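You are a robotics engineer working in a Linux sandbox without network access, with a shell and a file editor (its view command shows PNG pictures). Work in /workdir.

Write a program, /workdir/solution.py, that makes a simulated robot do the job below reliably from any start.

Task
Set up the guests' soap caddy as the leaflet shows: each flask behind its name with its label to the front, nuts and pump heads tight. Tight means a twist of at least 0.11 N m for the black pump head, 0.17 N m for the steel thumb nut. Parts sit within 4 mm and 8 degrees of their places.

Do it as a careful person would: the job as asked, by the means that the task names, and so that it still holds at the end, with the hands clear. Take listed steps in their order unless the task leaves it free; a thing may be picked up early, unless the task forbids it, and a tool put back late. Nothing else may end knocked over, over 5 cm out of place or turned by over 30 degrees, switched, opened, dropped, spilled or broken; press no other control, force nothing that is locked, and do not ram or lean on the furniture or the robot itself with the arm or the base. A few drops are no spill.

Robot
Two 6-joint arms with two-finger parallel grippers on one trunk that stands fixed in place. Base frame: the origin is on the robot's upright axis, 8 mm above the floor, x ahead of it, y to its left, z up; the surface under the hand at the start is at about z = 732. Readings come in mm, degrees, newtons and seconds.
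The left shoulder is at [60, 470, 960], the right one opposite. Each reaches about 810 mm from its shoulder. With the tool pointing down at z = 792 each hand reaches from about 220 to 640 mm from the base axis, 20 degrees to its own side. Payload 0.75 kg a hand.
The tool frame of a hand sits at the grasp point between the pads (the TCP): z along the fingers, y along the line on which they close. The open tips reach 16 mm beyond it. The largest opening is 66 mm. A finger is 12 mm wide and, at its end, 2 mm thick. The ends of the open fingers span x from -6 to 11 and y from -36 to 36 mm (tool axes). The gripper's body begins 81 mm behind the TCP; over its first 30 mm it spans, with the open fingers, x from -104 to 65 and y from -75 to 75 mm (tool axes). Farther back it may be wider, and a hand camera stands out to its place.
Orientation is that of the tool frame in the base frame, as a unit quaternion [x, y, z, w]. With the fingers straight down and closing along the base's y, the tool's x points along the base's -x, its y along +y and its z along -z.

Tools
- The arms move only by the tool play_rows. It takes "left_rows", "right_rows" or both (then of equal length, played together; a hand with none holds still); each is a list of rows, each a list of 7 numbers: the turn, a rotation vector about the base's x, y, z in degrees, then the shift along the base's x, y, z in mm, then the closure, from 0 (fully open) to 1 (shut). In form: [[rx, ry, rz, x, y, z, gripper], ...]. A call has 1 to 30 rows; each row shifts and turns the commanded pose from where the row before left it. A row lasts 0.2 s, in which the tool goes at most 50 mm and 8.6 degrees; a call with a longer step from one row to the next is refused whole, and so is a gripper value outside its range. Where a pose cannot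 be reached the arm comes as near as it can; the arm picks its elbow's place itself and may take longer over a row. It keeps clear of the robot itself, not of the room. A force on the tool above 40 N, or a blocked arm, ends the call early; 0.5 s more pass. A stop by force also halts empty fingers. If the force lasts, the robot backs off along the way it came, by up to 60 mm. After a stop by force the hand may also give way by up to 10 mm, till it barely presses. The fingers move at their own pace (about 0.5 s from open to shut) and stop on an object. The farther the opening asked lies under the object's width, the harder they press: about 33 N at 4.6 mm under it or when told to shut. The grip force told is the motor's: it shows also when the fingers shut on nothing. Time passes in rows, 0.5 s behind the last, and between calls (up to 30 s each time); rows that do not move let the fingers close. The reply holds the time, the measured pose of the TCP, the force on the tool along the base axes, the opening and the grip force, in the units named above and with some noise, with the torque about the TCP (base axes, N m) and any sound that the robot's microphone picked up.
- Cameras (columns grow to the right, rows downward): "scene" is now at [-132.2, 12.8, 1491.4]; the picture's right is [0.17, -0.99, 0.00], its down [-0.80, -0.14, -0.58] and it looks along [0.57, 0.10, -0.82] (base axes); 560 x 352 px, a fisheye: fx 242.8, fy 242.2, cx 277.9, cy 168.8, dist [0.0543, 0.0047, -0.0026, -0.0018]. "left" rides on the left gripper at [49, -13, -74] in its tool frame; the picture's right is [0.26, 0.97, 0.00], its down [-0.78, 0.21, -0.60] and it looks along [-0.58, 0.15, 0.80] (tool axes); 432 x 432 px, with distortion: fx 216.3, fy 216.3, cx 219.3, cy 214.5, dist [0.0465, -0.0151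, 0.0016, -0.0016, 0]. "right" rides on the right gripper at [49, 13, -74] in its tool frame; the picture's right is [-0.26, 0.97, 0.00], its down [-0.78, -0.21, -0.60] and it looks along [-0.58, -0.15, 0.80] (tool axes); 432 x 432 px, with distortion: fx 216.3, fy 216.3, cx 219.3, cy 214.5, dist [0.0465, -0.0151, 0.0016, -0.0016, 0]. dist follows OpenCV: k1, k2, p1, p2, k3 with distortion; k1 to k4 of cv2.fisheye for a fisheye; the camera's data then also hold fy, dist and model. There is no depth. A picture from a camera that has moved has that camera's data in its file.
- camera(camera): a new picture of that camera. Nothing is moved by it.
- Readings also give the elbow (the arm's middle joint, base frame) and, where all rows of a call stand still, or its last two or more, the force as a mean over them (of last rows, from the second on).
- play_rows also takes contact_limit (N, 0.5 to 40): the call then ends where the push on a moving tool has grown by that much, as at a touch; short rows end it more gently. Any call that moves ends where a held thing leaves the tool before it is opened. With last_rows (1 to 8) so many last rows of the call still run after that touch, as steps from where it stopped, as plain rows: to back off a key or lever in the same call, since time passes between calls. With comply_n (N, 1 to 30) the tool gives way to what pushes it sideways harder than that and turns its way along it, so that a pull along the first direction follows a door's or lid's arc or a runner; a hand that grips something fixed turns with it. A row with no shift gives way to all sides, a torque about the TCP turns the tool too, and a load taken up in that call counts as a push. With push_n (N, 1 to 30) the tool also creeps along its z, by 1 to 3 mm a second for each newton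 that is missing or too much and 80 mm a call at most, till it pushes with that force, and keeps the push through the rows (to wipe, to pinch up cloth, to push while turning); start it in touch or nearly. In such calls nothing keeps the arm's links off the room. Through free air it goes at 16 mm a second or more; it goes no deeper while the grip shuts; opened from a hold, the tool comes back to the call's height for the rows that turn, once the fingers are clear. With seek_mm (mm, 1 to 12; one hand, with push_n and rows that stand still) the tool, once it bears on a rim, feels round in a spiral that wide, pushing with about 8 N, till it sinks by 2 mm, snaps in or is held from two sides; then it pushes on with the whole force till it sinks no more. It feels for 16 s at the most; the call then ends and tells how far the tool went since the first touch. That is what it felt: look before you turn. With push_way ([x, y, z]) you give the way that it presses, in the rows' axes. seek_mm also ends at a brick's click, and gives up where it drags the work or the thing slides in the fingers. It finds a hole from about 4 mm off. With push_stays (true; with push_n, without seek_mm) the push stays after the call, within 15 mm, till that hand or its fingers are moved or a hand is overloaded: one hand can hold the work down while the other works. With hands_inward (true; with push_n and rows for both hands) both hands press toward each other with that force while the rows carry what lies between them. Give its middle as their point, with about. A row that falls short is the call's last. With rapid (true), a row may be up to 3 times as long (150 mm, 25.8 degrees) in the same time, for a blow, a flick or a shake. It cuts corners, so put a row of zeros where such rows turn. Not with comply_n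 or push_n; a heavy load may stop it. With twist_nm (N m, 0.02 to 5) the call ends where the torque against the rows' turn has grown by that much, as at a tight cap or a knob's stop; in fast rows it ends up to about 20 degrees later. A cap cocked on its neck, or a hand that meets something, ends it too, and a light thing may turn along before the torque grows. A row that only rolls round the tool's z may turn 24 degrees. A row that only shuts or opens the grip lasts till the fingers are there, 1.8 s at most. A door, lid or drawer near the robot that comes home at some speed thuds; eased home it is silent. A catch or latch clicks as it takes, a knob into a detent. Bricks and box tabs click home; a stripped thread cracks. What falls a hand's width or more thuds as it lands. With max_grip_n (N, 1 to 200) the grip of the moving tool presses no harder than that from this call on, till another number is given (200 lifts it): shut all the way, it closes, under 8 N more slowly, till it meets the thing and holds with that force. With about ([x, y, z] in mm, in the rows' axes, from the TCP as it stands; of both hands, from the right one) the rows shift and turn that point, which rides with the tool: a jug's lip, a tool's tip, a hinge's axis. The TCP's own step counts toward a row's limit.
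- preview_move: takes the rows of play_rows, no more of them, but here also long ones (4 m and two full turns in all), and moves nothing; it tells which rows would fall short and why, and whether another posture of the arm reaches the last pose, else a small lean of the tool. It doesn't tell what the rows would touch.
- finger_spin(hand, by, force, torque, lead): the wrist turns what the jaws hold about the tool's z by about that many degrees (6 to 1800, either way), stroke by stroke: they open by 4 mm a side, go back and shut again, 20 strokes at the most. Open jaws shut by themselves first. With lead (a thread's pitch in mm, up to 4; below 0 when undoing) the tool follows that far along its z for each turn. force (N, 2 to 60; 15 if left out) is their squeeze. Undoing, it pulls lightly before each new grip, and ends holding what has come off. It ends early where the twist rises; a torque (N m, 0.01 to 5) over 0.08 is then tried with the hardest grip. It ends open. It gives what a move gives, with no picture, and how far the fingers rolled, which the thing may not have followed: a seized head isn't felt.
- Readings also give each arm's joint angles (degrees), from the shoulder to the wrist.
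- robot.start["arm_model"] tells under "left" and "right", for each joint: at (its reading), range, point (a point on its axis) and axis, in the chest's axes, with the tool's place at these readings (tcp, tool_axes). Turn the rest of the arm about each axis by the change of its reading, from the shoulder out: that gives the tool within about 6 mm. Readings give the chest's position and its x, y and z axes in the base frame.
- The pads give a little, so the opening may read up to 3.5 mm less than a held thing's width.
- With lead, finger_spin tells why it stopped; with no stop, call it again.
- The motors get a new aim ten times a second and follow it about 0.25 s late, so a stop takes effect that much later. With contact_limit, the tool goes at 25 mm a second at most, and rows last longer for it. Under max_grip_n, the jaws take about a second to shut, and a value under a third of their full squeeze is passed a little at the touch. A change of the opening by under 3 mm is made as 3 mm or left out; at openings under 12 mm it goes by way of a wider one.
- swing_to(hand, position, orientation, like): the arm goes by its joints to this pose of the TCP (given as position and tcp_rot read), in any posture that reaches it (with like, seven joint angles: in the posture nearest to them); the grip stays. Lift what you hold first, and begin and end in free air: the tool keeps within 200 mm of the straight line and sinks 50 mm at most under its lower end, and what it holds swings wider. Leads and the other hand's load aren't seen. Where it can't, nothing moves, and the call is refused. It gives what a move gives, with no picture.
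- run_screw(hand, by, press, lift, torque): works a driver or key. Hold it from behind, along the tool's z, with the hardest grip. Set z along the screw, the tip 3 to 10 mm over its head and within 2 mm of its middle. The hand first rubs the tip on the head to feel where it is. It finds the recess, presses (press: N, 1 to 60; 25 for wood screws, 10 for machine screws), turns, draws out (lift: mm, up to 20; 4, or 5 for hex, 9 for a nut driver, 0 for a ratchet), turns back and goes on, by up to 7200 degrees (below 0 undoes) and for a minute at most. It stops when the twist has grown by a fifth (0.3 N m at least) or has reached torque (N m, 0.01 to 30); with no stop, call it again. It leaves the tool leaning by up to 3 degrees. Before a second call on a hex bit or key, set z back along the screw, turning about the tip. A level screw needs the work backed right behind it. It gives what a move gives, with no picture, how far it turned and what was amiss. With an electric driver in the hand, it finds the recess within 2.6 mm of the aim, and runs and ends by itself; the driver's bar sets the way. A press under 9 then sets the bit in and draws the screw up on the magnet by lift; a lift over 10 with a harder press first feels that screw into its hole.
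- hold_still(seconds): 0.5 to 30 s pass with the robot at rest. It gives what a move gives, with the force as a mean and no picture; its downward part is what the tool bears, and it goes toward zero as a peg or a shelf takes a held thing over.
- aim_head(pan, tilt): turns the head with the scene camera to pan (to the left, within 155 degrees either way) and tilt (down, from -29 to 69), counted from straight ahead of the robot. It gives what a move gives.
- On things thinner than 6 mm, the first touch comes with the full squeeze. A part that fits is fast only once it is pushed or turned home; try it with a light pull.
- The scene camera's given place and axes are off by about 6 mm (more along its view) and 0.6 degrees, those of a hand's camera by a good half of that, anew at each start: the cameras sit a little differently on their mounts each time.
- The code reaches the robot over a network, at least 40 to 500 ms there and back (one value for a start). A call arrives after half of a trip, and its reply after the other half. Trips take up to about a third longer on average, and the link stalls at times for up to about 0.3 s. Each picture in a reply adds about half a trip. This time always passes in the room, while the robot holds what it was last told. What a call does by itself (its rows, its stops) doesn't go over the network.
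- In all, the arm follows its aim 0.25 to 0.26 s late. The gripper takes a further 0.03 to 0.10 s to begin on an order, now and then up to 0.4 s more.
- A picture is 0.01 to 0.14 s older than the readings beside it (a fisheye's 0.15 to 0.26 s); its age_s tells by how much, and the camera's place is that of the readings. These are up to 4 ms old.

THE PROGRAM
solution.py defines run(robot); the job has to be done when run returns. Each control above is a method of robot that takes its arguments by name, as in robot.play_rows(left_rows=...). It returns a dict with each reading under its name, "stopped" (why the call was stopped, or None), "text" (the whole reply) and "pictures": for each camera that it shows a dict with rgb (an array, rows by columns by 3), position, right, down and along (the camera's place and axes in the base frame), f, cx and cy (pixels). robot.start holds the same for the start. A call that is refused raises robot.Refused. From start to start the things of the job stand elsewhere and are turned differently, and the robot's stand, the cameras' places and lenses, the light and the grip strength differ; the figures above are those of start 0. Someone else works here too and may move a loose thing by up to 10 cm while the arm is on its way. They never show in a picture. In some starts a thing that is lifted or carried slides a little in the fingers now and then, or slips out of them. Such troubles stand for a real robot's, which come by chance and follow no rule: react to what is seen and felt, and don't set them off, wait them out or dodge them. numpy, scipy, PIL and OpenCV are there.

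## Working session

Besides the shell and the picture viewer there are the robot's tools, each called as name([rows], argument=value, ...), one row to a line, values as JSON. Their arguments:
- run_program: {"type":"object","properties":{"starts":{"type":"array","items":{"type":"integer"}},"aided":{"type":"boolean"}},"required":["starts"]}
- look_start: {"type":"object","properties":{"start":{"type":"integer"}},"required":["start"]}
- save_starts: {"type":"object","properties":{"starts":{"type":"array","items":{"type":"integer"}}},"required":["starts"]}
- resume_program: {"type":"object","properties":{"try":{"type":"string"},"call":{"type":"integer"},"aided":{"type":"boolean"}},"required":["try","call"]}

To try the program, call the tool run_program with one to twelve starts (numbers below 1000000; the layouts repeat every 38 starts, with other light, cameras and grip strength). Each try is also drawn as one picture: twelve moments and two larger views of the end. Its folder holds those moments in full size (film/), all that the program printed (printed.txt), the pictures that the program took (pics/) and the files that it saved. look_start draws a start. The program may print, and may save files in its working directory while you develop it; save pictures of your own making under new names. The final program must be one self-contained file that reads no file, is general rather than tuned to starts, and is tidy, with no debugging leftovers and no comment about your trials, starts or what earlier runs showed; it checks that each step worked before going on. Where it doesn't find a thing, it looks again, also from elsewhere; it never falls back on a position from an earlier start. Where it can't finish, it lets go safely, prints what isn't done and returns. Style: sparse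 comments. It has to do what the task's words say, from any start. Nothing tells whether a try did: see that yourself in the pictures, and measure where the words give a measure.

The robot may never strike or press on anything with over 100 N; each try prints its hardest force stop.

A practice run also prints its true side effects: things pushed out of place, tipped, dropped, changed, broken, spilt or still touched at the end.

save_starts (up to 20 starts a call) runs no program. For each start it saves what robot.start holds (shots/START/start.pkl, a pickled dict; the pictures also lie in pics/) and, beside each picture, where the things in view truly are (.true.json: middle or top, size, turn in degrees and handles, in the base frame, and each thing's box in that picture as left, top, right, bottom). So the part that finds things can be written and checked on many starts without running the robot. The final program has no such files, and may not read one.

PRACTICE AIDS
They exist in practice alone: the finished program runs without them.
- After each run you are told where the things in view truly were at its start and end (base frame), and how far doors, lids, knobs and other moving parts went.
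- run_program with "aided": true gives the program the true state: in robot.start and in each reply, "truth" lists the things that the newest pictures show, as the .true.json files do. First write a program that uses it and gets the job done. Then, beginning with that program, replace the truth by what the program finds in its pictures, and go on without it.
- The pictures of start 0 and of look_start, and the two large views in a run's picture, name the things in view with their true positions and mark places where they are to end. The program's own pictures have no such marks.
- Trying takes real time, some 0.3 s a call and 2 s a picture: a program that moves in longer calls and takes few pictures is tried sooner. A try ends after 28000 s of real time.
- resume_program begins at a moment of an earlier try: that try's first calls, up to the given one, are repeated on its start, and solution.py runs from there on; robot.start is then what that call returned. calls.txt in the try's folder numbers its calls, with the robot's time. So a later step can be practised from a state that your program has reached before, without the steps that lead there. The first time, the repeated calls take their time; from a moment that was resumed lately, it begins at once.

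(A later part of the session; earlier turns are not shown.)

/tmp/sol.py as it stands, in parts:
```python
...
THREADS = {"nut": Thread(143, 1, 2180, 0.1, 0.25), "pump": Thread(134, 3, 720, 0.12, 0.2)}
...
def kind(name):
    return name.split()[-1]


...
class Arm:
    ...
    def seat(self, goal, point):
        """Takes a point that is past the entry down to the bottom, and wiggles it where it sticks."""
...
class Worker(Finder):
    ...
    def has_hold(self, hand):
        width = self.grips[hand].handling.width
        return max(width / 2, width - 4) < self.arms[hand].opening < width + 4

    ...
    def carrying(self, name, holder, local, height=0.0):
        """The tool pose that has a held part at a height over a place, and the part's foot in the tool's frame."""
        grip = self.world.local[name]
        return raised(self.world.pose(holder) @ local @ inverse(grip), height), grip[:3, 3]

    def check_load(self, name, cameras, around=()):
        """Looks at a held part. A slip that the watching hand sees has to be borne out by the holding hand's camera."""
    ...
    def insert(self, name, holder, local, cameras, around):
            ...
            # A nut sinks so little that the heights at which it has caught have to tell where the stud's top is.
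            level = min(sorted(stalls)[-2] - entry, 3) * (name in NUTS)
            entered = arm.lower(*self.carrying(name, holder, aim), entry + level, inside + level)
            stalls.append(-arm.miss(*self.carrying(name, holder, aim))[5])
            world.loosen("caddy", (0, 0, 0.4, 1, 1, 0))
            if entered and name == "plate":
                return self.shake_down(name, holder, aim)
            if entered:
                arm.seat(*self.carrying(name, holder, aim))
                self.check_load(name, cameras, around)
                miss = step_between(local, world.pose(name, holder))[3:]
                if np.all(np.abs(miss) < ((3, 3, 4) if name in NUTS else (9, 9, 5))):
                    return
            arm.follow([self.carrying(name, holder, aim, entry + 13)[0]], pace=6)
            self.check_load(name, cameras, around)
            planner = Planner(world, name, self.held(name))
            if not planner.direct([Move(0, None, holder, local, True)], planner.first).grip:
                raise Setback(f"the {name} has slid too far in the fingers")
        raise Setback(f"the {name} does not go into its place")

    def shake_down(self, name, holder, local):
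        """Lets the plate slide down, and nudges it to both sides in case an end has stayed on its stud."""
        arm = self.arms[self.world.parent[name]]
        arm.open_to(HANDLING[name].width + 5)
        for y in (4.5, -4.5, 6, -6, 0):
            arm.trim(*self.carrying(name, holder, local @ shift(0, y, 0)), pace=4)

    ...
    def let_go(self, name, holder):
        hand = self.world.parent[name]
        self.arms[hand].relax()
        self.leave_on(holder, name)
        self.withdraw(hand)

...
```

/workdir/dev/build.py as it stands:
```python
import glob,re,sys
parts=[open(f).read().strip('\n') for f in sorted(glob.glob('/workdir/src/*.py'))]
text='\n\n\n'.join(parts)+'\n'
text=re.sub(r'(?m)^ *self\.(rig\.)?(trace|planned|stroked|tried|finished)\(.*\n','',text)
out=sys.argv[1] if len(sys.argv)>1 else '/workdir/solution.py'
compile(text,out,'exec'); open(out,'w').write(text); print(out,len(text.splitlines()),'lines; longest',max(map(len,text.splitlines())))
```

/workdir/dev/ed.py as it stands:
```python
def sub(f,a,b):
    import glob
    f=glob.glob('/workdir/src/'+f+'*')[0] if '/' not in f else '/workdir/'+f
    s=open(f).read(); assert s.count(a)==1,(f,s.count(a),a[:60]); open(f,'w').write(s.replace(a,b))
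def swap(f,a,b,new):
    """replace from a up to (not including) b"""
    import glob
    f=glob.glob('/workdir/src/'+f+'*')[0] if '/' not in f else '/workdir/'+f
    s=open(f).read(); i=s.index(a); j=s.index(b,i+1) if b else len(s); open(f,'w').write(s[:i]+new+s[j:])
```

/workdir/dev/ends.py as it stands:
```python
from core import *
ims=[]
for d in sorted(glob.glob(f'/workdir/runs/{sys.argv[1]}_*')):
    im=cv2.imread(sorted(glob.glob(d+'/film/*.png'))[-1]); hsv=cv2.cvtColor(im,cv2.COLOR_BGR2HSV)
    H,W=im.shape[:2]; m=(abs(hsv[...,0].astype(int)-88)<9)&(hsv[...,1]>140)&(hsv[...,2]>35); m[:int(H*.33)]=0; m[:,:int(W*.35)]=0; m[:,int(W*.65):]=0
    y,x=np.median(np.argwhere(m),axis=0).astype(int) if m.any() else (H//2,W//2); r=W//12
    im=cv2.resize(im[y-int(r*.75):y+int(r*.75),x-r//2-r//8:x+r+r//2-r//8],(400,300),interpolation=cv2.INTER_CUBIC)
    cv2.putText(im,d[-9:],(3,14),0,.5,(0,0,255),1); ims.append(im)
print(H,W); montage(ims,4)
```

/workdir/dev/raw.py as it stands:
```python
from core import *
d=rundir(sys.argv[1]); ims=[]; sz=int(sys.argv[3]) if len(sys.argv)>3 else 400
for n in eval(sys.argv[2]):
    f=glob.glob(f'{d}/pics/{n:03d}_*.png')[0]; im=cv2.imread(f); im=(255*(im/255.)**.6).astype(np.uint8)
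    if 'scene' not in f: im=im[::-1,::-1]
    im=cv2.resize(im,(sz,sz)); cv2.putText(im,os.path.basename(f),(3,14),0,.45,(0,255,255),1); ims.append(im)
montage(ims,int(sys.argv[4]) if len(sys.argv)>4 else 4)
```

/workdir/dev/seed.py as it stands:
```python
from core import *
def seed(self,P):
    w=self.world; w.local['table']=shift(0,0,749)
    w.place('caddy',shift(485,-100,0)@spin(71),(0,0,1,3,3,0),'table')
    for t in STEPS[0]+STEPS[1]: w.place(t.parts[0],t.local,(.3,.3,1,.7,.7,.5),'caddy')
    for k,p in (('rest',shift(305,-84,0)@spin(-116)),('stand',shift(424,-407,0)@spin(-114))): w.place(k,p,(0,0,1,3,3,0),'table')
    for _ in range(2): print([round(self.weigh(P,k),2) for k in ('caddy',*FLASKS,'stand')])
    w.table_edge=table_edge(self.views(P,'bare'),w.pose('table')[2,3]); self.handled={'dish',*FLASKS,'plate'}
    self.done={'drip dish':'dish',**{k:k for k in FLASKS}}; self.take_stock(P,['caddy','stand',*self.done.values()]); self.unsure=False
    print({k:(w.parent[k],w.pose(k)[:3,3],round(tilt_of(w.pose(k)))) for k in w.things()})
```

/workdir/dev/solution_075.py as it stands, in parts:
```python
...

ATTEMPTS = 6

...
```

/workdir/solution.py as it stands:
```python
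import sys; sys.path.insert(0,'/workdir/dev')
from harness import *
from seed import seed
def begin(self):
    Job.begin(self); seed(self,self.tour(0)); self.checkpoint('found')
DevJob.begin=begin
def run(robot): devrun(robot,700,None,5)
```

```bash
cd /workdir/dev && python3 - <<'E'
from ed import *
sub('80','ATTEMPTS = 6','ATTEMPTS = 8')
E
cd /workdir && python3 dev/build.py && rm -rf src_079 && cp -r src src_079 && python3 -c "import solution; print('ok')" && diff dev/solution_075.py solution.py
```

```text
/workdir/solution.py 2339 lines; longest 120
ok
355c355
< # How a part lies over its seat when a side or an end has stayed on the rim or on a stud.
---
> # How a part lies over its seat when a side or an end has stayed on the rim, a stud or the necks.
359c359,360
<           "plate": [shift(0, 0, 7.5) @ turn(0, pitch, 0) for pitch in (-3.8, 3.8)] + [shift(0, 0, 15)]}
---
>           "plate": [shift(0, 0, 7.5) @ turn(0, pitch, 0) for pitch in (-3.8, 3.8)] + [shift(0, 0, 15)]
>           + [shift(0, -0.15 * roll, 11.5) @ turn(roll, 0, 0) for roll in (-40, -28, -15, 15, 28, 40)]}
1662a1664
>             guesses += [local @ astray for astray in ASTRAY["plate"] if name == "plate"]
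2124c2126
< ATTEMPTS = 6
---
> ATTEMPTS = 8
2207,2208c2209,2211
<             guesses = [seat] + [seat @ astray for astray in ASTRAY[name]]
<             seen = self.choose(self.close_ups(top, 3, name), name, task.holder, guesses, (0.4, 0.4, 0.6, 1.2, 1.2, 0.4))
---
>             guesses, pictures = [seat] + [seat @ astray for astray in ASTRAY[name]], self.close_ups(top, 3, name)
>             seen = any(self.choose(pictures, name, task.holder, guesses, doubt)
>                        for doubt in ((0.4, 0.4, 0.6, 1.2, 1.2, 0.4), (5, 2, 3, 6, 5, 3)))
```

run_program(starts=[1035,1036,1037,1038,1039,1040,1041,1042,1043,1044,1045,1046])

```text
start 1035: the program ran to its end; ended at 2182 s after 1063 calls; force stops 0; side effects: none; picture: runs/079_start1035/film.png
truly, at the start (base frame, mm): black bottle caddy middle [402.0, -108.0, 819.0], turned 93.0 degrees; steel drip dish middle [308.0, 123.0, 753.0], turned -89.0 degrees; teal shampoo flask middle [546.0, 90.0, 817.0], turned 142.0 degrees; pink conditioner flask middle [491.0, 256.0, 817.0], turned -130.0 degrees; orange shower gel flask middle [404.0, 124.0, 817.0], turned -174.0 degrees; silver lock plate middle [251.0, -107.0, 763.0], turned -97.0 degrees; steel thumb nut middle [297.0, -281.0, 753.0], turned -103.0 degrees; black pump head middle [425.0, -330.0, 835.0], turned -90.0 degrees; black pump head middle [425.0, -392.0, 835.0], turned -90.0 degrees; black pump head middle [426.0, -454.0, 835.0], turned -90.0 degrees; grey drying stand middle [432.0, -392.0, 803.0], turned -90.0 degrees; grey plate rest middle [251.0, -107.0, 753.0], turned -97.0 degrees
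truly, at the end (base frame, mm): black bottle caddy middle [396.0, -108.0, 819.0], turned 95.0 degrees; steel drip dish middle [428.0, -106.0, 763.0], turned 95.0 degrees; teal shampoo flask middle [377.0, -172.0, 827.0], turned 93.0 degrees; pink conditioner flask middle [372.0, -110.0, 827.0], turned 93.0 degrees; orange shower gel flask middle [367.0, -48.0, 827.0], turned 94.0 degrees; silver lock plate middle [371.0, -111.0, 880.0], turned -85.0 degrees; steel thumb nut middle [362.0, 2.0, 890.0], turned 109.0 degrees; steel thumb nut middle [381.0, -222.0, 890.0], turned 17.0 degrees; black pump head middle [374.0, -48.0, 859.0], turned 94.0 degrees; black pump head middle [379.0, -110.0, 859.0], turned 94.0 degrees; black pump head middle [384.0, -171.0, 859.0], turned 93.0 degrees; grey drying stand middle [431.0, -390.0, 803.0], turned -89.0 degrees
The caddy is set up.

start 1036: the program ran to its end; ended at 3580 s after 1645 calls; force stops 0; side effects: none; picture: runs/079_start1036/film.png
truly, at the start (base frame, mm): black bottle caddy middle [418.0, 50.0, 810.0], turned -105.0 degrees; steel drip dish middle [578.0, 331.0, 744.0], turned -98.0 degrees; teal shampoo flask middle [372.0, 405.0, 808.0], turned -122.0 degrees; pink conditioner flask middle [519.0, 515.0, 808.0], turned 127.0 degrees; orange shower gel flask middle [566.0, 141.0, 808.0], turned 69.0 degrees; silver lock plate middle [252.0, 69.0, 754.0], turned -103.0 degrees; steel thumb nut middle [347.0, -139.0, 744.0], turned -110.0 degrees; steel thumb nut middle [335.0, -267.0, 744.0], turned -71.0 degrees; black pump head middle [487.0, -174.0, 826.0], turned -104.0 degrees; black pump head middle [472.0, -235.0, 826.0], turned -104.0 degrees; black pump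 head middle [457.0, -295.0, 826.0], turned -104.0 degrees; grey plate rest middle [252.0, 69.0, 744.0], turned -103.0 degrees; grey drying stand middle [478.0, -236.0, 794.0], turned -104.0 degrees
truly, at the end (base frame, mm): black bottle caddy middle [420.0, 46.0, 810.0], turned -109.0 degrees; steel drip dish middle [392.0, 55.0, 754.0], turned 71.0 degrees; teal shampoo flask middle [464.0, 96.0, 818.0], turned -107.0 degrees; pink conditioner flask middle [443.0, 38.0, 818.0], turned -108.0 degrees; orange shower gel flask middle [423.0, -21.0, 818.0], turned -111.0 degrees; silver lock plate middle [444.0, 39.0, 871.0], turned -109.0 degrees; black pump head middle [457.0, 99.0, 850.0], turned -110.0 degrees; black pump head middle [437.0, 41.0, 850.0], turned -110.0 degrees; black pump head middle [417.0, -18.0, 850.0], turned -110.0 degrees; grey drying stand middle [478.0, -236.0, 794.0], turned -104.0 degrees
The caddy is set up.

start 1037: the program ran to its end; ended at 2108 s after 1171 calls; force stops 0; side effects: none; picture: runs/079_start1037/film.png
truly, at the start (base frame, mm): black bottle caddy middle [457.0, 102.0, 822.0], turned -65.0 degrees; steel drip dish middle [234.0, 435.0, 756.0], turned -61.0 degrees; teal shampoo flask middle [456.0, 365.0, 820.0], turned 16.0 degrees; pink conditioner flask middle [356.0, 396.0, 820.0], turned -13.0 degrees; orange shower gel flask middle [395.0, 294.0, 820.0], turned 2.0 degrees; silver lock plate middle [252.0, 153.0, 766.0], turned -101.0 degrees; steel thumb nut middle [383.0, -77.0, 757.0], turned 22.0 degrees; steel thumb nut middle [309.0, -112.0, 757.0], turned -121.0 degrees; black pump head middle [480.0, -107.0, 838.0], turned -81.0 degrees; black pump head middle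 [490.0, -168.0, 838.0], turned -81.0 degrees; black pump head middle [500.0, -230.0, 838.0], turned -81.0 degrees; grey drying stand middle [497.0, -167.0, 806.0], turned -81.0 degrees; grey plate rest middle [252.0, 153.0, 756.0], turned -101.0 degrees; soap caddy leaflet middle [641.0, 391.0, 882.0], turned -85.0 degrees
truly, at the end (base frame, mm): black bottle caddy middle [453.0, 95.0, 822.0], turned -69.0 degrees; steel drip dish middle [425.0, 83.0, 766.0], turned 111.0 degrees; teal shampoo flask middle [454.0, 162.0, 830.0], turned -71.0 degrees; pink conditioner flask middle [476.0, 104.0, 830.0], turned -71.0 degrees; orange shower gel flask middle [499.0, 46.0, 830.0], turned -70.0 degrees; silver lock plate middle [477.0, 105.0, 883.0], turned -69.0 degrees; steel thumb nut middle [517.0, -1.0, 894.0], turned 158.0 degrees; black pump head middle [448.0, 160.0, 862.0], turned -73.0 degrees; black pump head middle [470.0, 102.0, 862.0], turned -71.0 degrees; black pump head middle [492.0, 44.0, 862.0], turned -72.0 degrees; grey plate rest middle [252.0, 153.0, 756.0], turned -101.0 degrees; grey drying stand middle [497.0, -169.0, 806.0], turned -81.0 degrees; soap caddy leaflet middle [641.0, 391.0, 882.0], turned -85.0 degrees
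The caddy is set up.

start 1038: the program ran to its end; ended at 2241 s after 1260 calls; force stops 0; side effects: none; picture: runs/079_start1038/film.png
truly, at the start (base frame, mm): black bottle caddy middle [481.0, -55.0, 815.0], turned -87.0 degrees; steel drip dish middle [353.0, 164.0, 749.0], turned 14.0 degrees; teal shampoo flask middle [443.0, 256.0, 813.0], turned -71.0 degrees; pink conditioner flask middle [419.0, 353.0, 813.0], turned 83.0 degrees; orange shower gel flask middle [490.0, 171.0, 813.0], turned -85.0 degrees; silver lock plate middle [296.0, -131.0, 759.0], turned -70.0 degrees; steel thumb nut middle [459.0, -258.0, 750.0], turned -80.0 degrees; steel thumb nut middle [398.0, -349.0, 750.0], turned -68.0 degrees; black pump head middle [548.0, -266.0, 831.0], turned -92.0 degrees; black pump head middle [546.0, -328.0, 831.0], turned -92.0 degrees; black pump head middle [545.0, -390.0, 831.0], turned -92.0 degrees; grey plate rest middle [296.0, -131.0, 749.0], turned -70.0 degrees
truly, at the end (base frame, mm): black bottle caddy middle [483.0, -55.0, 815.0], turned -89.0 degrees; steel drip dish middle [451.0, -56.0, 759.0], turned 91.0 degrees; teal shampoo flask middle [506.0, 7.0, 823.0], turned -91.0 degrees; pink conditioner flask middle [508.0, -55.0, 823.0], turned -91.0 degrees; orange shower gel flask middle [509.0, -117.0, 823.0], turned -91.0 degrees; silver lock plate middle [507.0, -56.0, 876.0], turned 91.0 degrees; black pump head middle [499.0, 8.0, 855.0], turned -94.0 degrees; black pump head middle [501.0, -54.0, 855.0], turned -92.0 degrees; black pump head middle [502.0, -117.0, 855.0], turned -88.0 degrees; grey drying stand middle [554.0, -328.0, 799.0], turned -92.0 degrees; grey plate rest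 middle [295.0, -131.0, 749.0], turned -70.0 degrees
The caddy is set up.

start 1039: the program ran to its end; ended at 1665 s after 776 calls; force stops 4, the hardest at 44 N; side effects: none; picture: runs/079_start1039/film.png
truly, at the start (base frame, mm): black bottle caddy middle [399.0, 27.0, 811.0], turned -78.0 degrees; steel drip dish middle [256.0, 316.0, 745.0], turned 53.0 degrees; teal shampoo flask middle [496.0, 320.0, 809.0], turned -84.0 degrees; pink conditioner flask middle [378.0, 357.0, 809.0], turned -107.0 degrees; orange shower gel flask middle [488.0, 243.0, 809.0], turned -109.0 degrees; silver lock plate middle [217.0, 39.0, 755.0], turned -89.0 degrees; steel thumb nut middle [388.0, -282.0, 746.0], turned 7.0 degrees; steel thumb nut middle [297.0, -264.0, 746.0], turned -62.0 degrees; black pump head middle [533.0, -207.0, 827.0], turned -115.0 degrees; black pump head middle [507.0, -263.0, 827.0], turned -115.0 degrees; black pump head middle [480.0, -320.0, 827.0], turned -115.0 degrees; grey plate rest middle [217.0, 39.0, 745.0], turned -89.0 degrees; grey drying stand middle [513.0, -266.0, 795.0], turned -115.0 degrees
truly, at the end (base frame, mm): black bottle caddy middle [458.0, -33.0, 811.0], turned -114.0 degrees; steel drip dish middle [430.0, -21.0, 755.0], turned -114.0 degrees; teal shampoo flask middle [506.0, 13.0, 819.0], turned -113.0 degrees; pink conditioner flask middle [481.0, -44.0, 819.0], turned -114.0 degrees; orange shower gel flask middle [456.0, -101.0, 819.0], turned -114.0 degrees; silver lock plate middle [480.0, -42.0, 872.0], turned -114.0 degrees; black pump head middle [533.0, -207.0, 827.0], turned -115.0 degrees; black pump head middle [507.0, -263.0, 827.0], turned -115.0 degrees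; black pump head middle [480.0, -320.0, 827.0], turned -115.0 degrees; grey drying stand middle [513.0, -266.0, 795.0], turned -115.0 degrees
Setback at the drip dish: the dish does not sit right
Setback at the right thumb nut: the caddy is not where it was
Setback at the right thumb nut: stopped in row 13 (right hand): the force on the tool passed its limit at 40 N (the readings are from after the stop); the commanded pose is now the measured one
Setback at the right thumb nut: the nut or its place is not to be seen
Setback at the right thumb nut: stopped in row 26 (right hand): the force on the tool passed its limit at 40 N (the readings are from after the stop); the commanded pose is now the measured one
Setback at the right thumb nut: the nut or its place is not to be seen
Setback at the right thumb nut: stopped in row 21 (right hand): the force on the tool passed its limit at 44 N (the readings are from after the stop); the commanded pose is now the measured one
Setback at the right thumb nut: stopped in row 20 (right hand): the force on the tool passed its limit at 40 N (the readings are from after the stop); the commanded pose is now the measured one
Setback at the right thumb nut: the nut or its place is not to be seen
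Not done: right thumb nut, pump head on the teal flask, pump head on the pink flask, pump head on the orange flask

start 1040: the program ran to its end; ended at 2369 s after 1283 calls; force stops 0; side effects: none; picture: runs/079_start1040/film.png
truly, at the start (base frame, mm): black bottle caddy middle [460.0, 52.0, 823.0], turned -90.0 degrees; steel drip dish middle [347.0, 418.0, 757.0], turned -82.0 degrees; teal shampoo flask middle [453.0, 357.0, 821.0], turned -128.0 degrees; pink conditioner flask middle [481.0, 457.0, 821.0], turned 37.0 degrees; orange shower gel flask middle [536.0, 279.0, 821.0], turned -69.0 degrees; silver lock plate middle [306.0, 151.0, 767.0], turned -78.0 degrees; steel thumb nut middle [355.0, -88.0, 758.0], turned -80.0 degrees; steel thumb nut middle [384.0, -241.0, 758.0], turned -113.0 degrees; black pump head middle [577.0, -166.0, 839.0], turned -102.0 degrees; black pump head middle [564.0, -227.0, 839.0], turned -102.0 degrees; black pump head middle [550.0, -287.0, 839.0], turned -102.0 degrees; grey plate rest middle [306.0, 151.0, 757.0], turned -78.0 degrees; grey drying stand middle [571.0, -228.0, 807.0], turned -102.0 degrees; soap caddy leaflet middle [690.0, 220.0, 883.0], turned -88.0 degrees
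truly, at the end (base frame, mm): black bottle caddy middle [463.0, 45.0, 823.0], turned -90.0 degrees; steel drip dish middle [433.0, 44.0, 767.0], turned -90.0 degrees; teal shampoo flask middle [488.0, 107.0, 831.0], turned -93.0 degrees; pink conditioner flask middle [488.0, 45.0, 831.0], turned -93.0 degrees; orange shower gel flask middle [488.0, -17.0, 831.0], turned -93.0 degrees; silver lock plate middle [487.0, 46.0, 884.0], turned 90.0 degrees; black pump head middle [481.0, 108.0, 863.0], turned -95.0 degrees; black pump head middle [481.0, 46.0, 863.0], turned -95.0 degrees; black pump head middle [480.0, -17.0, 863.0], turned -93.0 degrees; grey plate rest middle [306.0, 151.0, 757.0], turned -78.0 degrees
Setback at the drip dish: the dish has been moved along its length
Setback at the teal flask: stopped in row 7 (left hand): the held thing left the tool; the commanded pose is now the measured one
Setback at the pump head on the orange flask: the right hand cannot reach so far
The caddy is set up.

start 1041: the program ran to its end; ended at 3052 s after 1361 calls; force stops 0; side effects: none; picture: runs/079_start1041/film.png
truly, at the start (base frame, mm): black bottle caddy middle [496.0, 20.0, 813.0], turned -70.0 degrees; steel drip dish middle [465.0, 384.0, 747.0], turned 168.0 degrees; teal shampoo flask middle [615.0, 293.0, 811.0], turned -101.0 degrees; pink conditioner flask middle [537.0, 494.0, 811.0], turned -164.0 degrees; orange shower gel flask middle [427.0, 251.0, 811.0], turned -64.0 degrees; silver lock plate middle [342.0, -21.0, 757.0], turned -81.0 degrees; steel thumb nut middle [462.0, -167.0, 748.0], turned 24.0 degrees; steel thumb nut middle [483.0, -215.0, 748.0], turned -12.0 degrees; black pump head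 middle [568.0, -253.0, 829.0], turned -47.0 degrees; black pump head middle [610.0, -299.0, 829.0], turned -47.0 degrees; black pump head middle [644.0, -356.0, 764.0], turned -172.0 degrees; grey plate rest middle [342.0, -21.0, 747.0], turned -81.0 degrees; grey drying stand middle [615.0, -294.0, 797.0], turned -47.0 degrees
truly, at the end (base frame, mm): black bottle caddy middle [498.0, 12.0, 813.0], turned -73.0 degrees; steel drip dish middle [470.0, 2.0, 757.0], turned -73.0 degrees; teal shampoo flask middle [504.0, 79.0, 821.0], turned -75.0 degrees; pink conditioner flask middle [522.0, 19.0, 821.0], turned -75.0 degrees; orange shower gel flask middle [539.0, -40.0, 821.0], turned -75.0 degrees; silver lock plate middle [520.0, 20.0, 874.0], turned -73.0 degrees; black pump head middle [497.0, 77.0, 853.0], turned -76.0 degrees; black pump head middle [515.0, 17.0, 853.0], turned -76.0 degrees; black pump head middle [533.0, -42.0, 853.0], turned -75.0 degrees
Setback at the drip dish: the dish does not sit right
Setback at the pump head on the orange flask: the right hand cannot reach so far
The caddy is set up.

start 1042: the program ran to its end; ended at 2184 s after 1194 calls; force stops 0; side effects: none; picture: runs/079_start1042/film.png
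truly, at the start (base frame, mm): black bottle caddy middle [449.0, -88.0, 819.0], turned -87.0 degrees; steel drip dish middle [331.0, 301.0, 753.0], turned 129.0 degrees; teal shampoo flask middle [496.0, 226.0, 817.0], turned -98.0 degrees; pink conditioner flask middle [480.0, 326.0, 817.0], turned -92.0 degrees; orange shower gel flask middle [568.0, 7.0, 817.0], turned 81.0 degrees; silver lock plate middle [312.0, -53.0, 763.0], turned -87.0 degrees; steel thumb nut middle [296.0, -264.0, 754.0], turned -5.0 degrees; steel thumb nut middle [444.0, -400.0, 754.0], turned -142.0 degrees; black pump head middle [584.0, -254.0, 835.0], turned -89.0 degrees; black pump head middle [586.0, -316.0, 835.0], turned -89.0 degrees; black pump head middle [587.0, -378.0, 835.0], turned -89.0 degrees; grey plate rest middle [312.0, -53.0, 753.0], turned -87.0 degrees; grey drying stand middle [593.0, -316.0, 803.0], turned -89.0 degrees
truly, at the end (base frame, mm): black bottle caddy middle [442.0, -90.0, 819.0], turned -87.0 degrees; steel drip dish middle [410.0, -93.0, 763.0], turned -88.0 degrees; teal shampoo flask middle [464.0, -27.0, 827.0], turned -90.0 degrees; pink conditioner flask middle [467.0, -89.0, 827.0], turned -90.0 degrees; orange shower gel flask middle [469.0, -151.0, 827.0], turned -89.0 degrees; silver lock plate middle [467.0, -88.0, 880.0], turned 92.0 degrees; black pump head middle [457.0, -27.0, 859.0], turned -90.0 degrees; black pump head middle [460.0, -89.0, 859.0], turned -92.0 degrees; black pump head middle [462.0, -151.0, 859.0], turned -90.0 degrees
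Setback at the drip dish: the dish has slid too far in the fingers
Setback at the drip dish: the dish has slid too far in the fingers
The caddy is set up.

start 1043: the program ran to its end; ended at 2022 s after 1075 calls; force stops 0; side effects: none; picture: runs/079_start1043/film.png
truly, at the start (base frame, mm): black bottle caddy middle [370.0, -61.0, 817.0], turned -84.0 degrees; steel drip dish middle [293.0, 333.0, 751.0], turned 66.0 degrees; teal shampoo flask middle [396.0, 265.0, 815.0], turned -105.0 degrees; pink conditioner flask middle [454.0, 357.0, 815.0], turned 134.0 degrees; orange shower gel flask middle [476.0, 154.0, 815.0], turned -72.0 degrees; silver lock plate middle [224.0, -126.0, 761.0], turned -92.0 degrees; steel thumb nut middle [407.0, -250.0, 752.0], turned 24.0 degrees; steel thumb nut middle [205.0, -338.0, 752.0], turned -87.0 degrees; black pump head middle [503.0, -247.0, 833.0], turned -94.0 degrees; black pump head middle [498.0, -309.0, 833.0], turned -94.0 degrees; black pump head middle [465.0, -376.0, 771.0], turned 114.0 degrees; grey plate rest middle [224.0, -126.0, 751.0], turned -92.0 degrees; soap caddy leaflet middle [639.0, 240.0, 877.0], turned -98.0 degrees; grey drying stand middle [505.0, -309.0, 801.0], turned -94.0 degrees
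truly, at the end (base frame, mm): black bottle caddy middle [374.0, -62.0, 817.0], turned -83.0 degrees; steel drip dish middle [345.0, -67.0, 761.0], turned 97.0 degrees; teal shampoo flask middle [391.0, 2.0, 825.0], turned -86.0 degrees; pink conditioner flask middle [399.0, -60.0, 825.0], turned -86.0 degrees; orange shower gel flask middle [406.0, -121.0, 825.0], turned -85.0 degrees; silver lock plate middle [398.0, -60.0, 878.0], turned 97.0 degrees; steel thumb nut middle [385.0, 52.0, 889.0], turned 76.0 degrees; steel thumb nut middle [412.0, -171.0, 889.0], turned -179.0 degrees; black pump head middle [384.0, 2.0, 857.0], turned -86.0 degrees; black pump head middle [391.0, -60.0, 857.0], turned -86.0 degrees; black pump head middle [399.0, -121.0, 857.0], turned -91.0 degrees; grey drying stand middle [503.0, -311.0, 801.0], turned -94.0 degrees
The caddy is set up.

start 1044: the program ran to its end; ended at 2605 s after 1450 calls; force stops 0; side effects: none; picture: runs/079_start1044/film.png
truly, at the start (base frame, mm): black bottle caddy middle [509.0, 11.0, 818.0], turned -81.0 degrees; steel drip dish middle [477.0, 425.0, 752.0], turned -103.0 degrees; teal shampoo flask middle [534.0, 330.0, 816.0], turned -128.0 degrees; pink conditioner flask middle [560.0, 438.0, 816.0], turned 145.0 degrees; orange shower gel flask middle [584.0, 181.0, 816.0], turned -97.0 degrees; silver lock plate middle [324.0, -25.0, 762.0], turned -122.0 degrees; steel thumb nut middle [461.0, -225.0, 752.0], turned -151.0 degrees; steel thumb nut middle [302.0, -230.0, 752.0], turned -91.0 degrees; black pump head middle [635.0, -236.0, 834.0], turned -106.0 degrees; black pump head middle [617.0, -295.0, 834.0], turned -106.0 degrees; black pump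 head middle [599.0, -355.0, 834.0], turned -106.0 degrees; grey plate rest middle [324.0, -25.0, 752.0], turned -122.0 degrees; grey drying stand middle [624.0, -297.0, 802.0], turned -106.0 degrees; red rubber buffer middle [502.0, 1011.0, 754.0], turned -99.0 degrees
truly, at the end (base frame, mm): black bottle caddy middle [511.0, 6.0, 818.0], turned -83.0 degrees; steel drip dish middle [479.0, 3.0, 762.0], turned -83.0 degrees; teal shampoo flask middle [528.0, 71.0, 826.0], turned -85.0 degrees; pink conditioner flask middle [536.0, 9.0, 826.0], turned -84.0 degrees; orange shower gel flask middle [544.0, -53.0, 826.0], turned -85.0 degrees; silver lock plate middle [535.0, 10.0, 879.0], turned -83.0 degrees; black pump head middle [521.0, 70.0, 858.0], turned -82.0 degrees; black pump head middle [529.0, 9.0, 858.0], turned -88.0 degrees; black pump head middle [537.0, -54.0, 858.0], turned -80.0 degrees
Setback at the pink flask: the pink flask did not come along
Setback at the pump head on the teal flask: the tube of the third pump does not enter the neck
The caddy is set up.

start 1045: the program ran to its end; ended at 2494 s after 1356 calls; force stops 0; side effects: none; picture: runs/079_start1045/film.png
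truly, at the start (base frame, mm): black bottle caddy middle [486.0, -56.0, 815.0], turned -108.0 degrees; steel drip dish middle [386.0, 318.0, 749.0], turned 47.0 degrees; teal shampoo flask middle [500.0, 287.0, 813.0], turned -143.0 degrees; pink conditioner flask middle [621.0, 280.0, 813.0], turned -104.0 degrees; orange shower gel flask middle [618.0, 118.0, 813.0], turned 41.0 degrees; silver lock plate middle [322.0, -14.0, 759.0], turned -101.0 degrees; steel thumb nut middle [338.0, -211.0, 750.0], turned -129.0 degrees; steel thumb nut middle [301.0, -349.0, 750.0], turned -67.0 degrees; black pump head middle [423.0, -268.0, 831.0], turned -102.0 degrees; black pump head middle [410.0, -329.0, 831.0], turned -102.0 degrees; black pump head middle [397.0, -389.0, 831.0], turned -102.0 degrees; grey plate rest middle [322.0, -14.0, 749.0], turned -101.0 degrees; grey drying stand middle [417.0, -330.0, 799.0], turned -102.0 degrees
truly, at the end (base frame, mm): black bottle caddy middle [490.0, -61.0, 815.0], turned -111.0 degrees; steel drip dish middle [461.0, -50.0, 759.0], turned -111.0 degrees; teal shampoo flask middle [536.0, -12.0, 823.0], turned -114.0 degrees; pink conditioner flask middle [513.0, -70.0, 823.0], turned -113.0 degrees; orange shower gel flask middle [490.0, -128.0, 823.0], turned -113.0 degrees; silver lock plate middle [512.0, -70.0, 876.0], turned -111.0 degrees; black pump head middle [529.0, -9.0, 855.0], turned -116.0 degrees; black pump head middle [507.0, -67.0, 855.0], turned -114.0 degrees; black pump head middle [484.0, -125.0, 855.0], turned -114.0 degrees; grey drying stand middle [417.0, -330.0, 799.0], turned -102.0 degrees
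The caddy is set up.

start 1046: the program ran to its end; ended at 2334 s after 1250 calls; force stops 0; side effects: none; picture: runs/079_start1046/film.png
truly, at the start (base frame, mm): black bottle caddy middle [481.0, 133.0, 815.0], turned -93.0 degrees; steel drip dish middle [592.0, 395.0, 749.0], turned -56.0 degrees; teal shampoo flask middle [358.0, 304.0, 813.0], turned -54.0 degrees; pink conditioner flask middle [481.0, 461.0, 813.0], turned -8.0 degrees; orange shower gel flask middle [458.0, 323.0, 813.0], turned 115.0 degrees; silver lock plate middle [312.0, 97.0, 759.0], turned -76.0 degrees; steel thumb nut middle [402.0, -111.0, 750.0], turned -134.0 degrees; steel thumb nut middle [405.0, -196.0, 750.0], turned -116.0 degrees; black pump head middle [553.0, -62.0, 831.0], turned -93.0 degrees; black pump head middle [551.0, -124.0, 831.0], turned -93.0 degrees; black pump head middle [548.0, -186.0, 831.0], turned -93.0 degrees; grey plate rest middle [312.0, 97.0, 749.0], turned -76.0 degrees; grey drying stand middle [558.0, -124.0, 799.0], turned -93.0 degrees
truly, at the end (base frame, mm): black bottle caddy middle [475.0, 131.0, 815.0], turned -96.0 degrees; steel drip dish middle [445.0, 134.0, 759.0], turned 84.0 degrees; teal shampoo flask middle [506.0, 189.0, 823.0], turned -98.0 degrees; pink conditioner flask middle [500.0, 128.0, 823.0], turned -98.0 degrees; orange shower gel flask middle [493.0, 66.0, 823.0], turned -98.0 degrees; silver lock plate middle [500.0, 128.0, 876.0], turned 84.0 degrees; steel thumb nut middle [488.0, 17.0, 887.0], turned 170.0 degrees; black pump head middle [499.0, 190.0, 855.0], turned -99.0 degrees; black pump head middle [493.0, 129.0, 855.0], turned -99.0 degrees; black pump head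 middle [486.0, 67.0, 855.0], turned -100.0 degrees
The caddy is set up.
```

```bash
cd /workdir; cp solution.py dev/solution_079.py; ls runs/079_start1039/pics | grep png | sort -n | awk -F_ '$1>480' | tr '\n' ' ' | sed 's/.png//g; s/_left/l/g; s/_right/r/g; s/_scene/S/g'; cd dev; python3 ends.py 079
```

```text
483r 484l 488r 490r 498l 519l 535l 553l 572l 579l 589l 597l 605l 613l 614r 618r 620r 622r 626r 631r 632l 633r 637r 638l 639r 647r 648l 651r 655r 658l 667S 670l 672l 674l 676l 678l 681r 683r 685r 687r 689r 693S 696l 698l 700l 702l 704l 707r 709r 711r 713r 715r 722S 725l 727l 729l 731l 733l 736r 738r 740r 742r 744r 747S 750l 752l 754l 756l 758l 761r 763r 765r 767r 769r 776S 779l 781l 783l 785l 787l 790r 792r 794r 796r 798r 805S 808l 810l 812l 814l 816l 819r 821r 823r 825r 827r 400 640
```

View /workdir/pics/m.png

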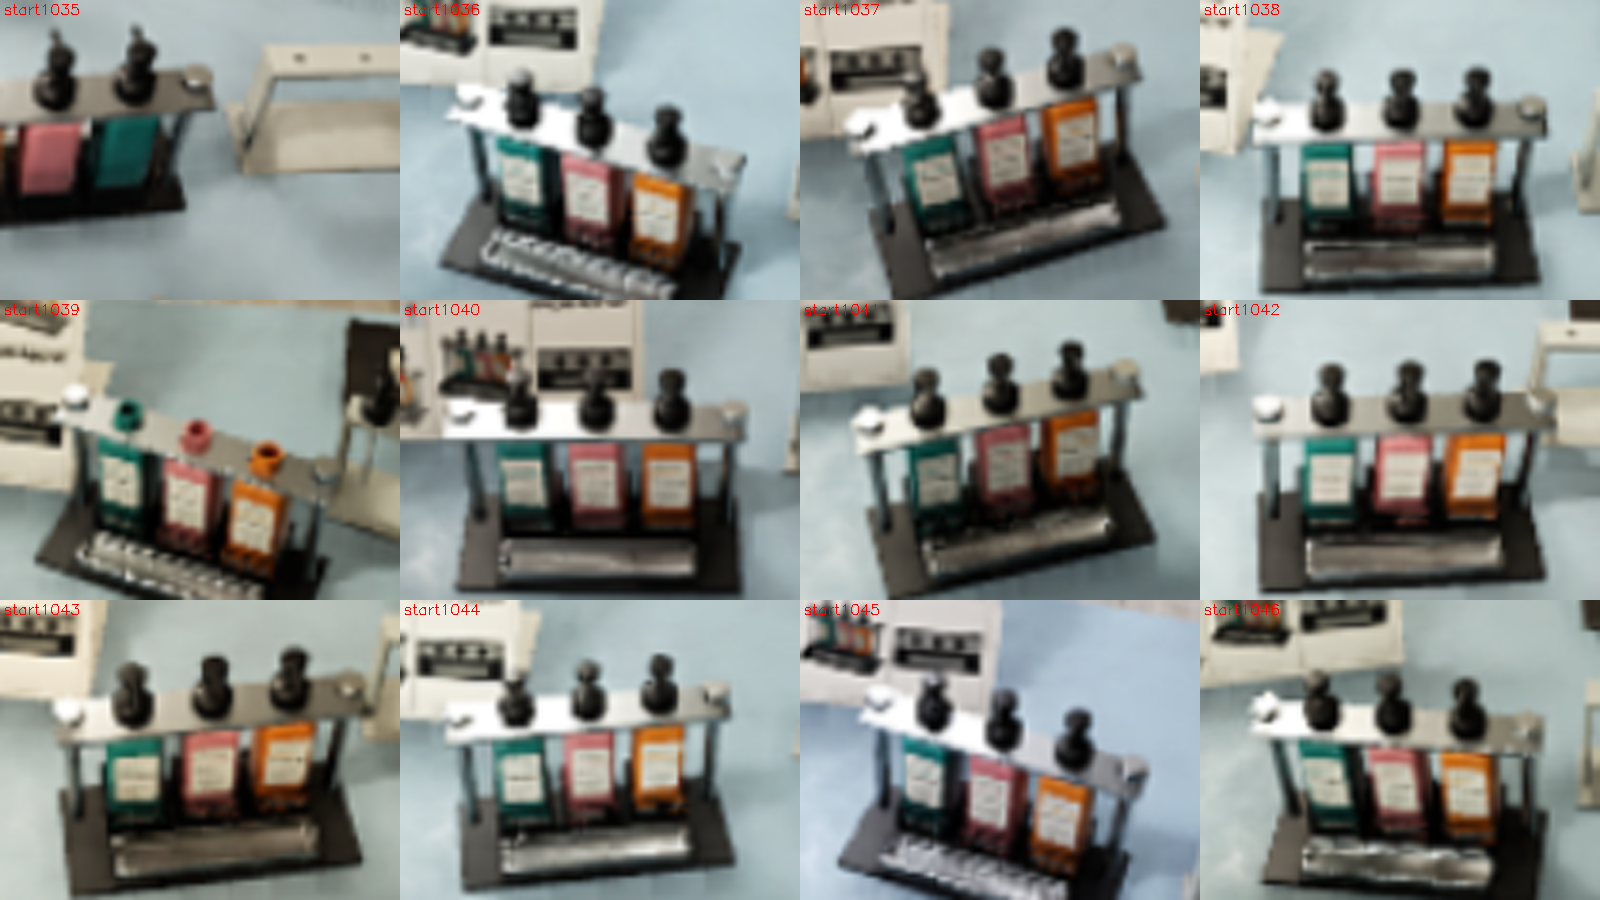

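View /workdir/runs/079_start1039/film.png

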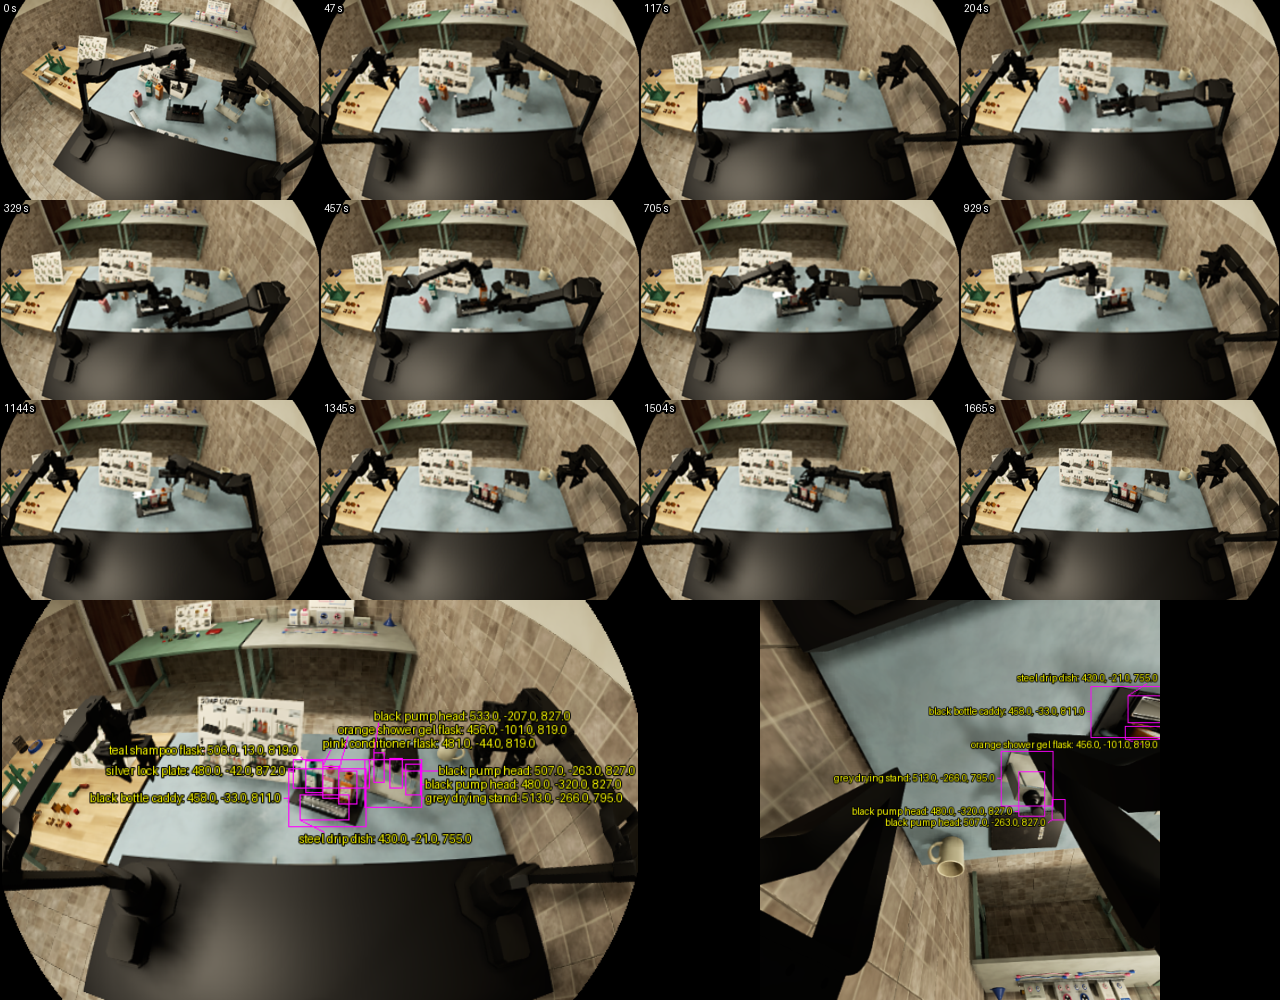

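```bash
cd /workdir/dev && python3 raw.py 079_start1039 "[631,632,637,638,647,648,651,655,658,667,683,685,693,711,722,740]" 400 4; grep -n camera ../runs/079_start1039/calls.txt | awk '$2>1120 && $2<1260 {print $1,$2}' | tr '\n' ';'
```

```text
568:568 1127.4;570:570 1129.2;572:572 1131.0;576:576 1136.9;580:580 1150.7;581:581 1151.1;582:582 1151.5;586:586 1156.5;587:587 1156.9;588:588 1157.3;596:596 1167.2;597:597 1167.7;600:600 1171.5;604:604 1176.8;607:607 1180.0;616:616 1202.2;619:619 1206.9;621:621 1210.1;623:623 1212.8;625:625 1216.8;627:627 1221.7;630:630 1226.9;632:632 1230.0;634:634 1232.8;636:636 1236.1;638:638 1240.8;
```

View /workdir/pics/m.png

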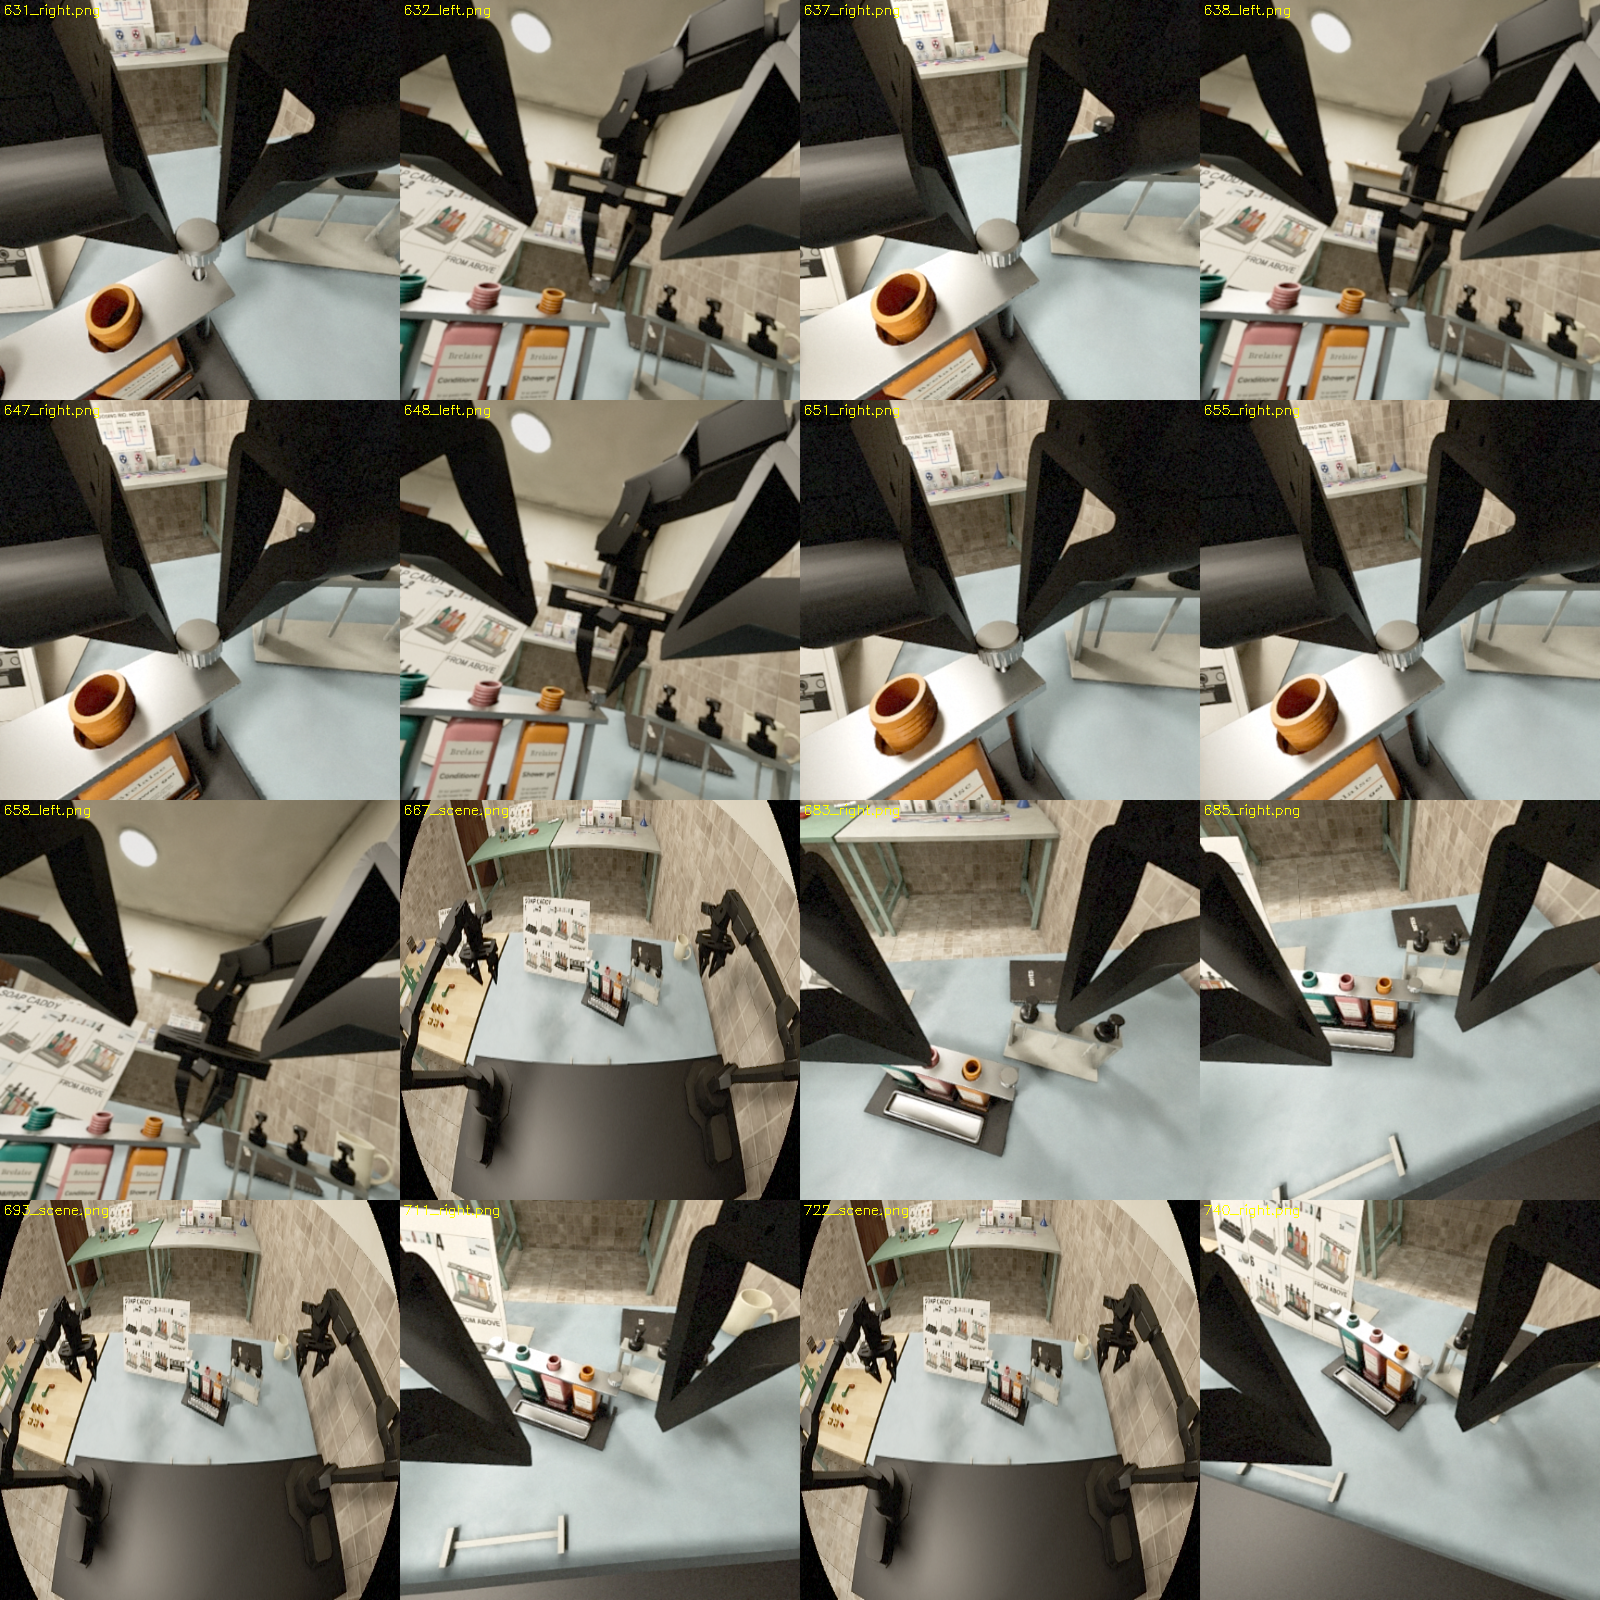

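```bash
cd /workdir/dev && python3 - <<'E'
from ed import *
sub('70','''                arm.seat(*self.carrying(name, holder, aim))
                self.check_load(name, cameras, around)
''','''                arm.seat(*self.carrying(name, holder, aim))
                self.check_seated(name, holder, cameras, around)
''')
sub('70','''    def shake_down(self''','''    def check_seated(self, name, holder, cameras, around):
        """In doubt, a part on a thread is left there, as lifting it might drag the caddy along."""
        try:
            self.check_load(name, cameras, around)
        except Setback:
            if kind(name) in THREADS and self.has_hold(cameras[0]):
                self.let_go(name, holder)
            raise

    def shake_down(self''')
E
python3 build.py /tmp/sol.py; cd ..; for d in runs/079_start10*; do echo $d $(stat -c %y $d/solution.py | cut -c12-16) $(stat -c %y $d/film.png | cut -c12-16); done; grep -H "CHECKPOINT.*done lock plate" runs/07[01]_*/log.txt | cut -c1-90 | sort -k3 -n | head -4
```

```text
/tmp/sol.py 2348 lines; longest 120
runs/079_start1035 08:11 00:00
runs/079_start1036 08:11 00:00
runs/079_start1037 08:11 00:00
runs/079_start1038 08:10 00:00
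runs/079_start1039 08:11 00:00
runs/079_start1040 08:10 00:00
runs/079_start1041 08:11 00:00
runs/079_start1042 08:11 00:00
runs/079_start1043 08:10 00:00
runs/079_start1044 08:11 00:00
runs/079_start1045 08:11 00:00
runs/079_start1046 08:10 00:00
runs/071_start451/log.txt:** CHECKPOINT 266 t 479.1 cpu 69 done lock plate
runs/071_start452/log.txt:** CHECKPOINT 272 t 495.0 cpu 67 done lock plate
runs/071_start458/log.txt:** CHECKPOINT 275 t 493.4 cpu 69 done lock plate
runs/071_start454/log.txt:** CHECKPOINT 281 t 610.0 cpu 68 done lock plate
```

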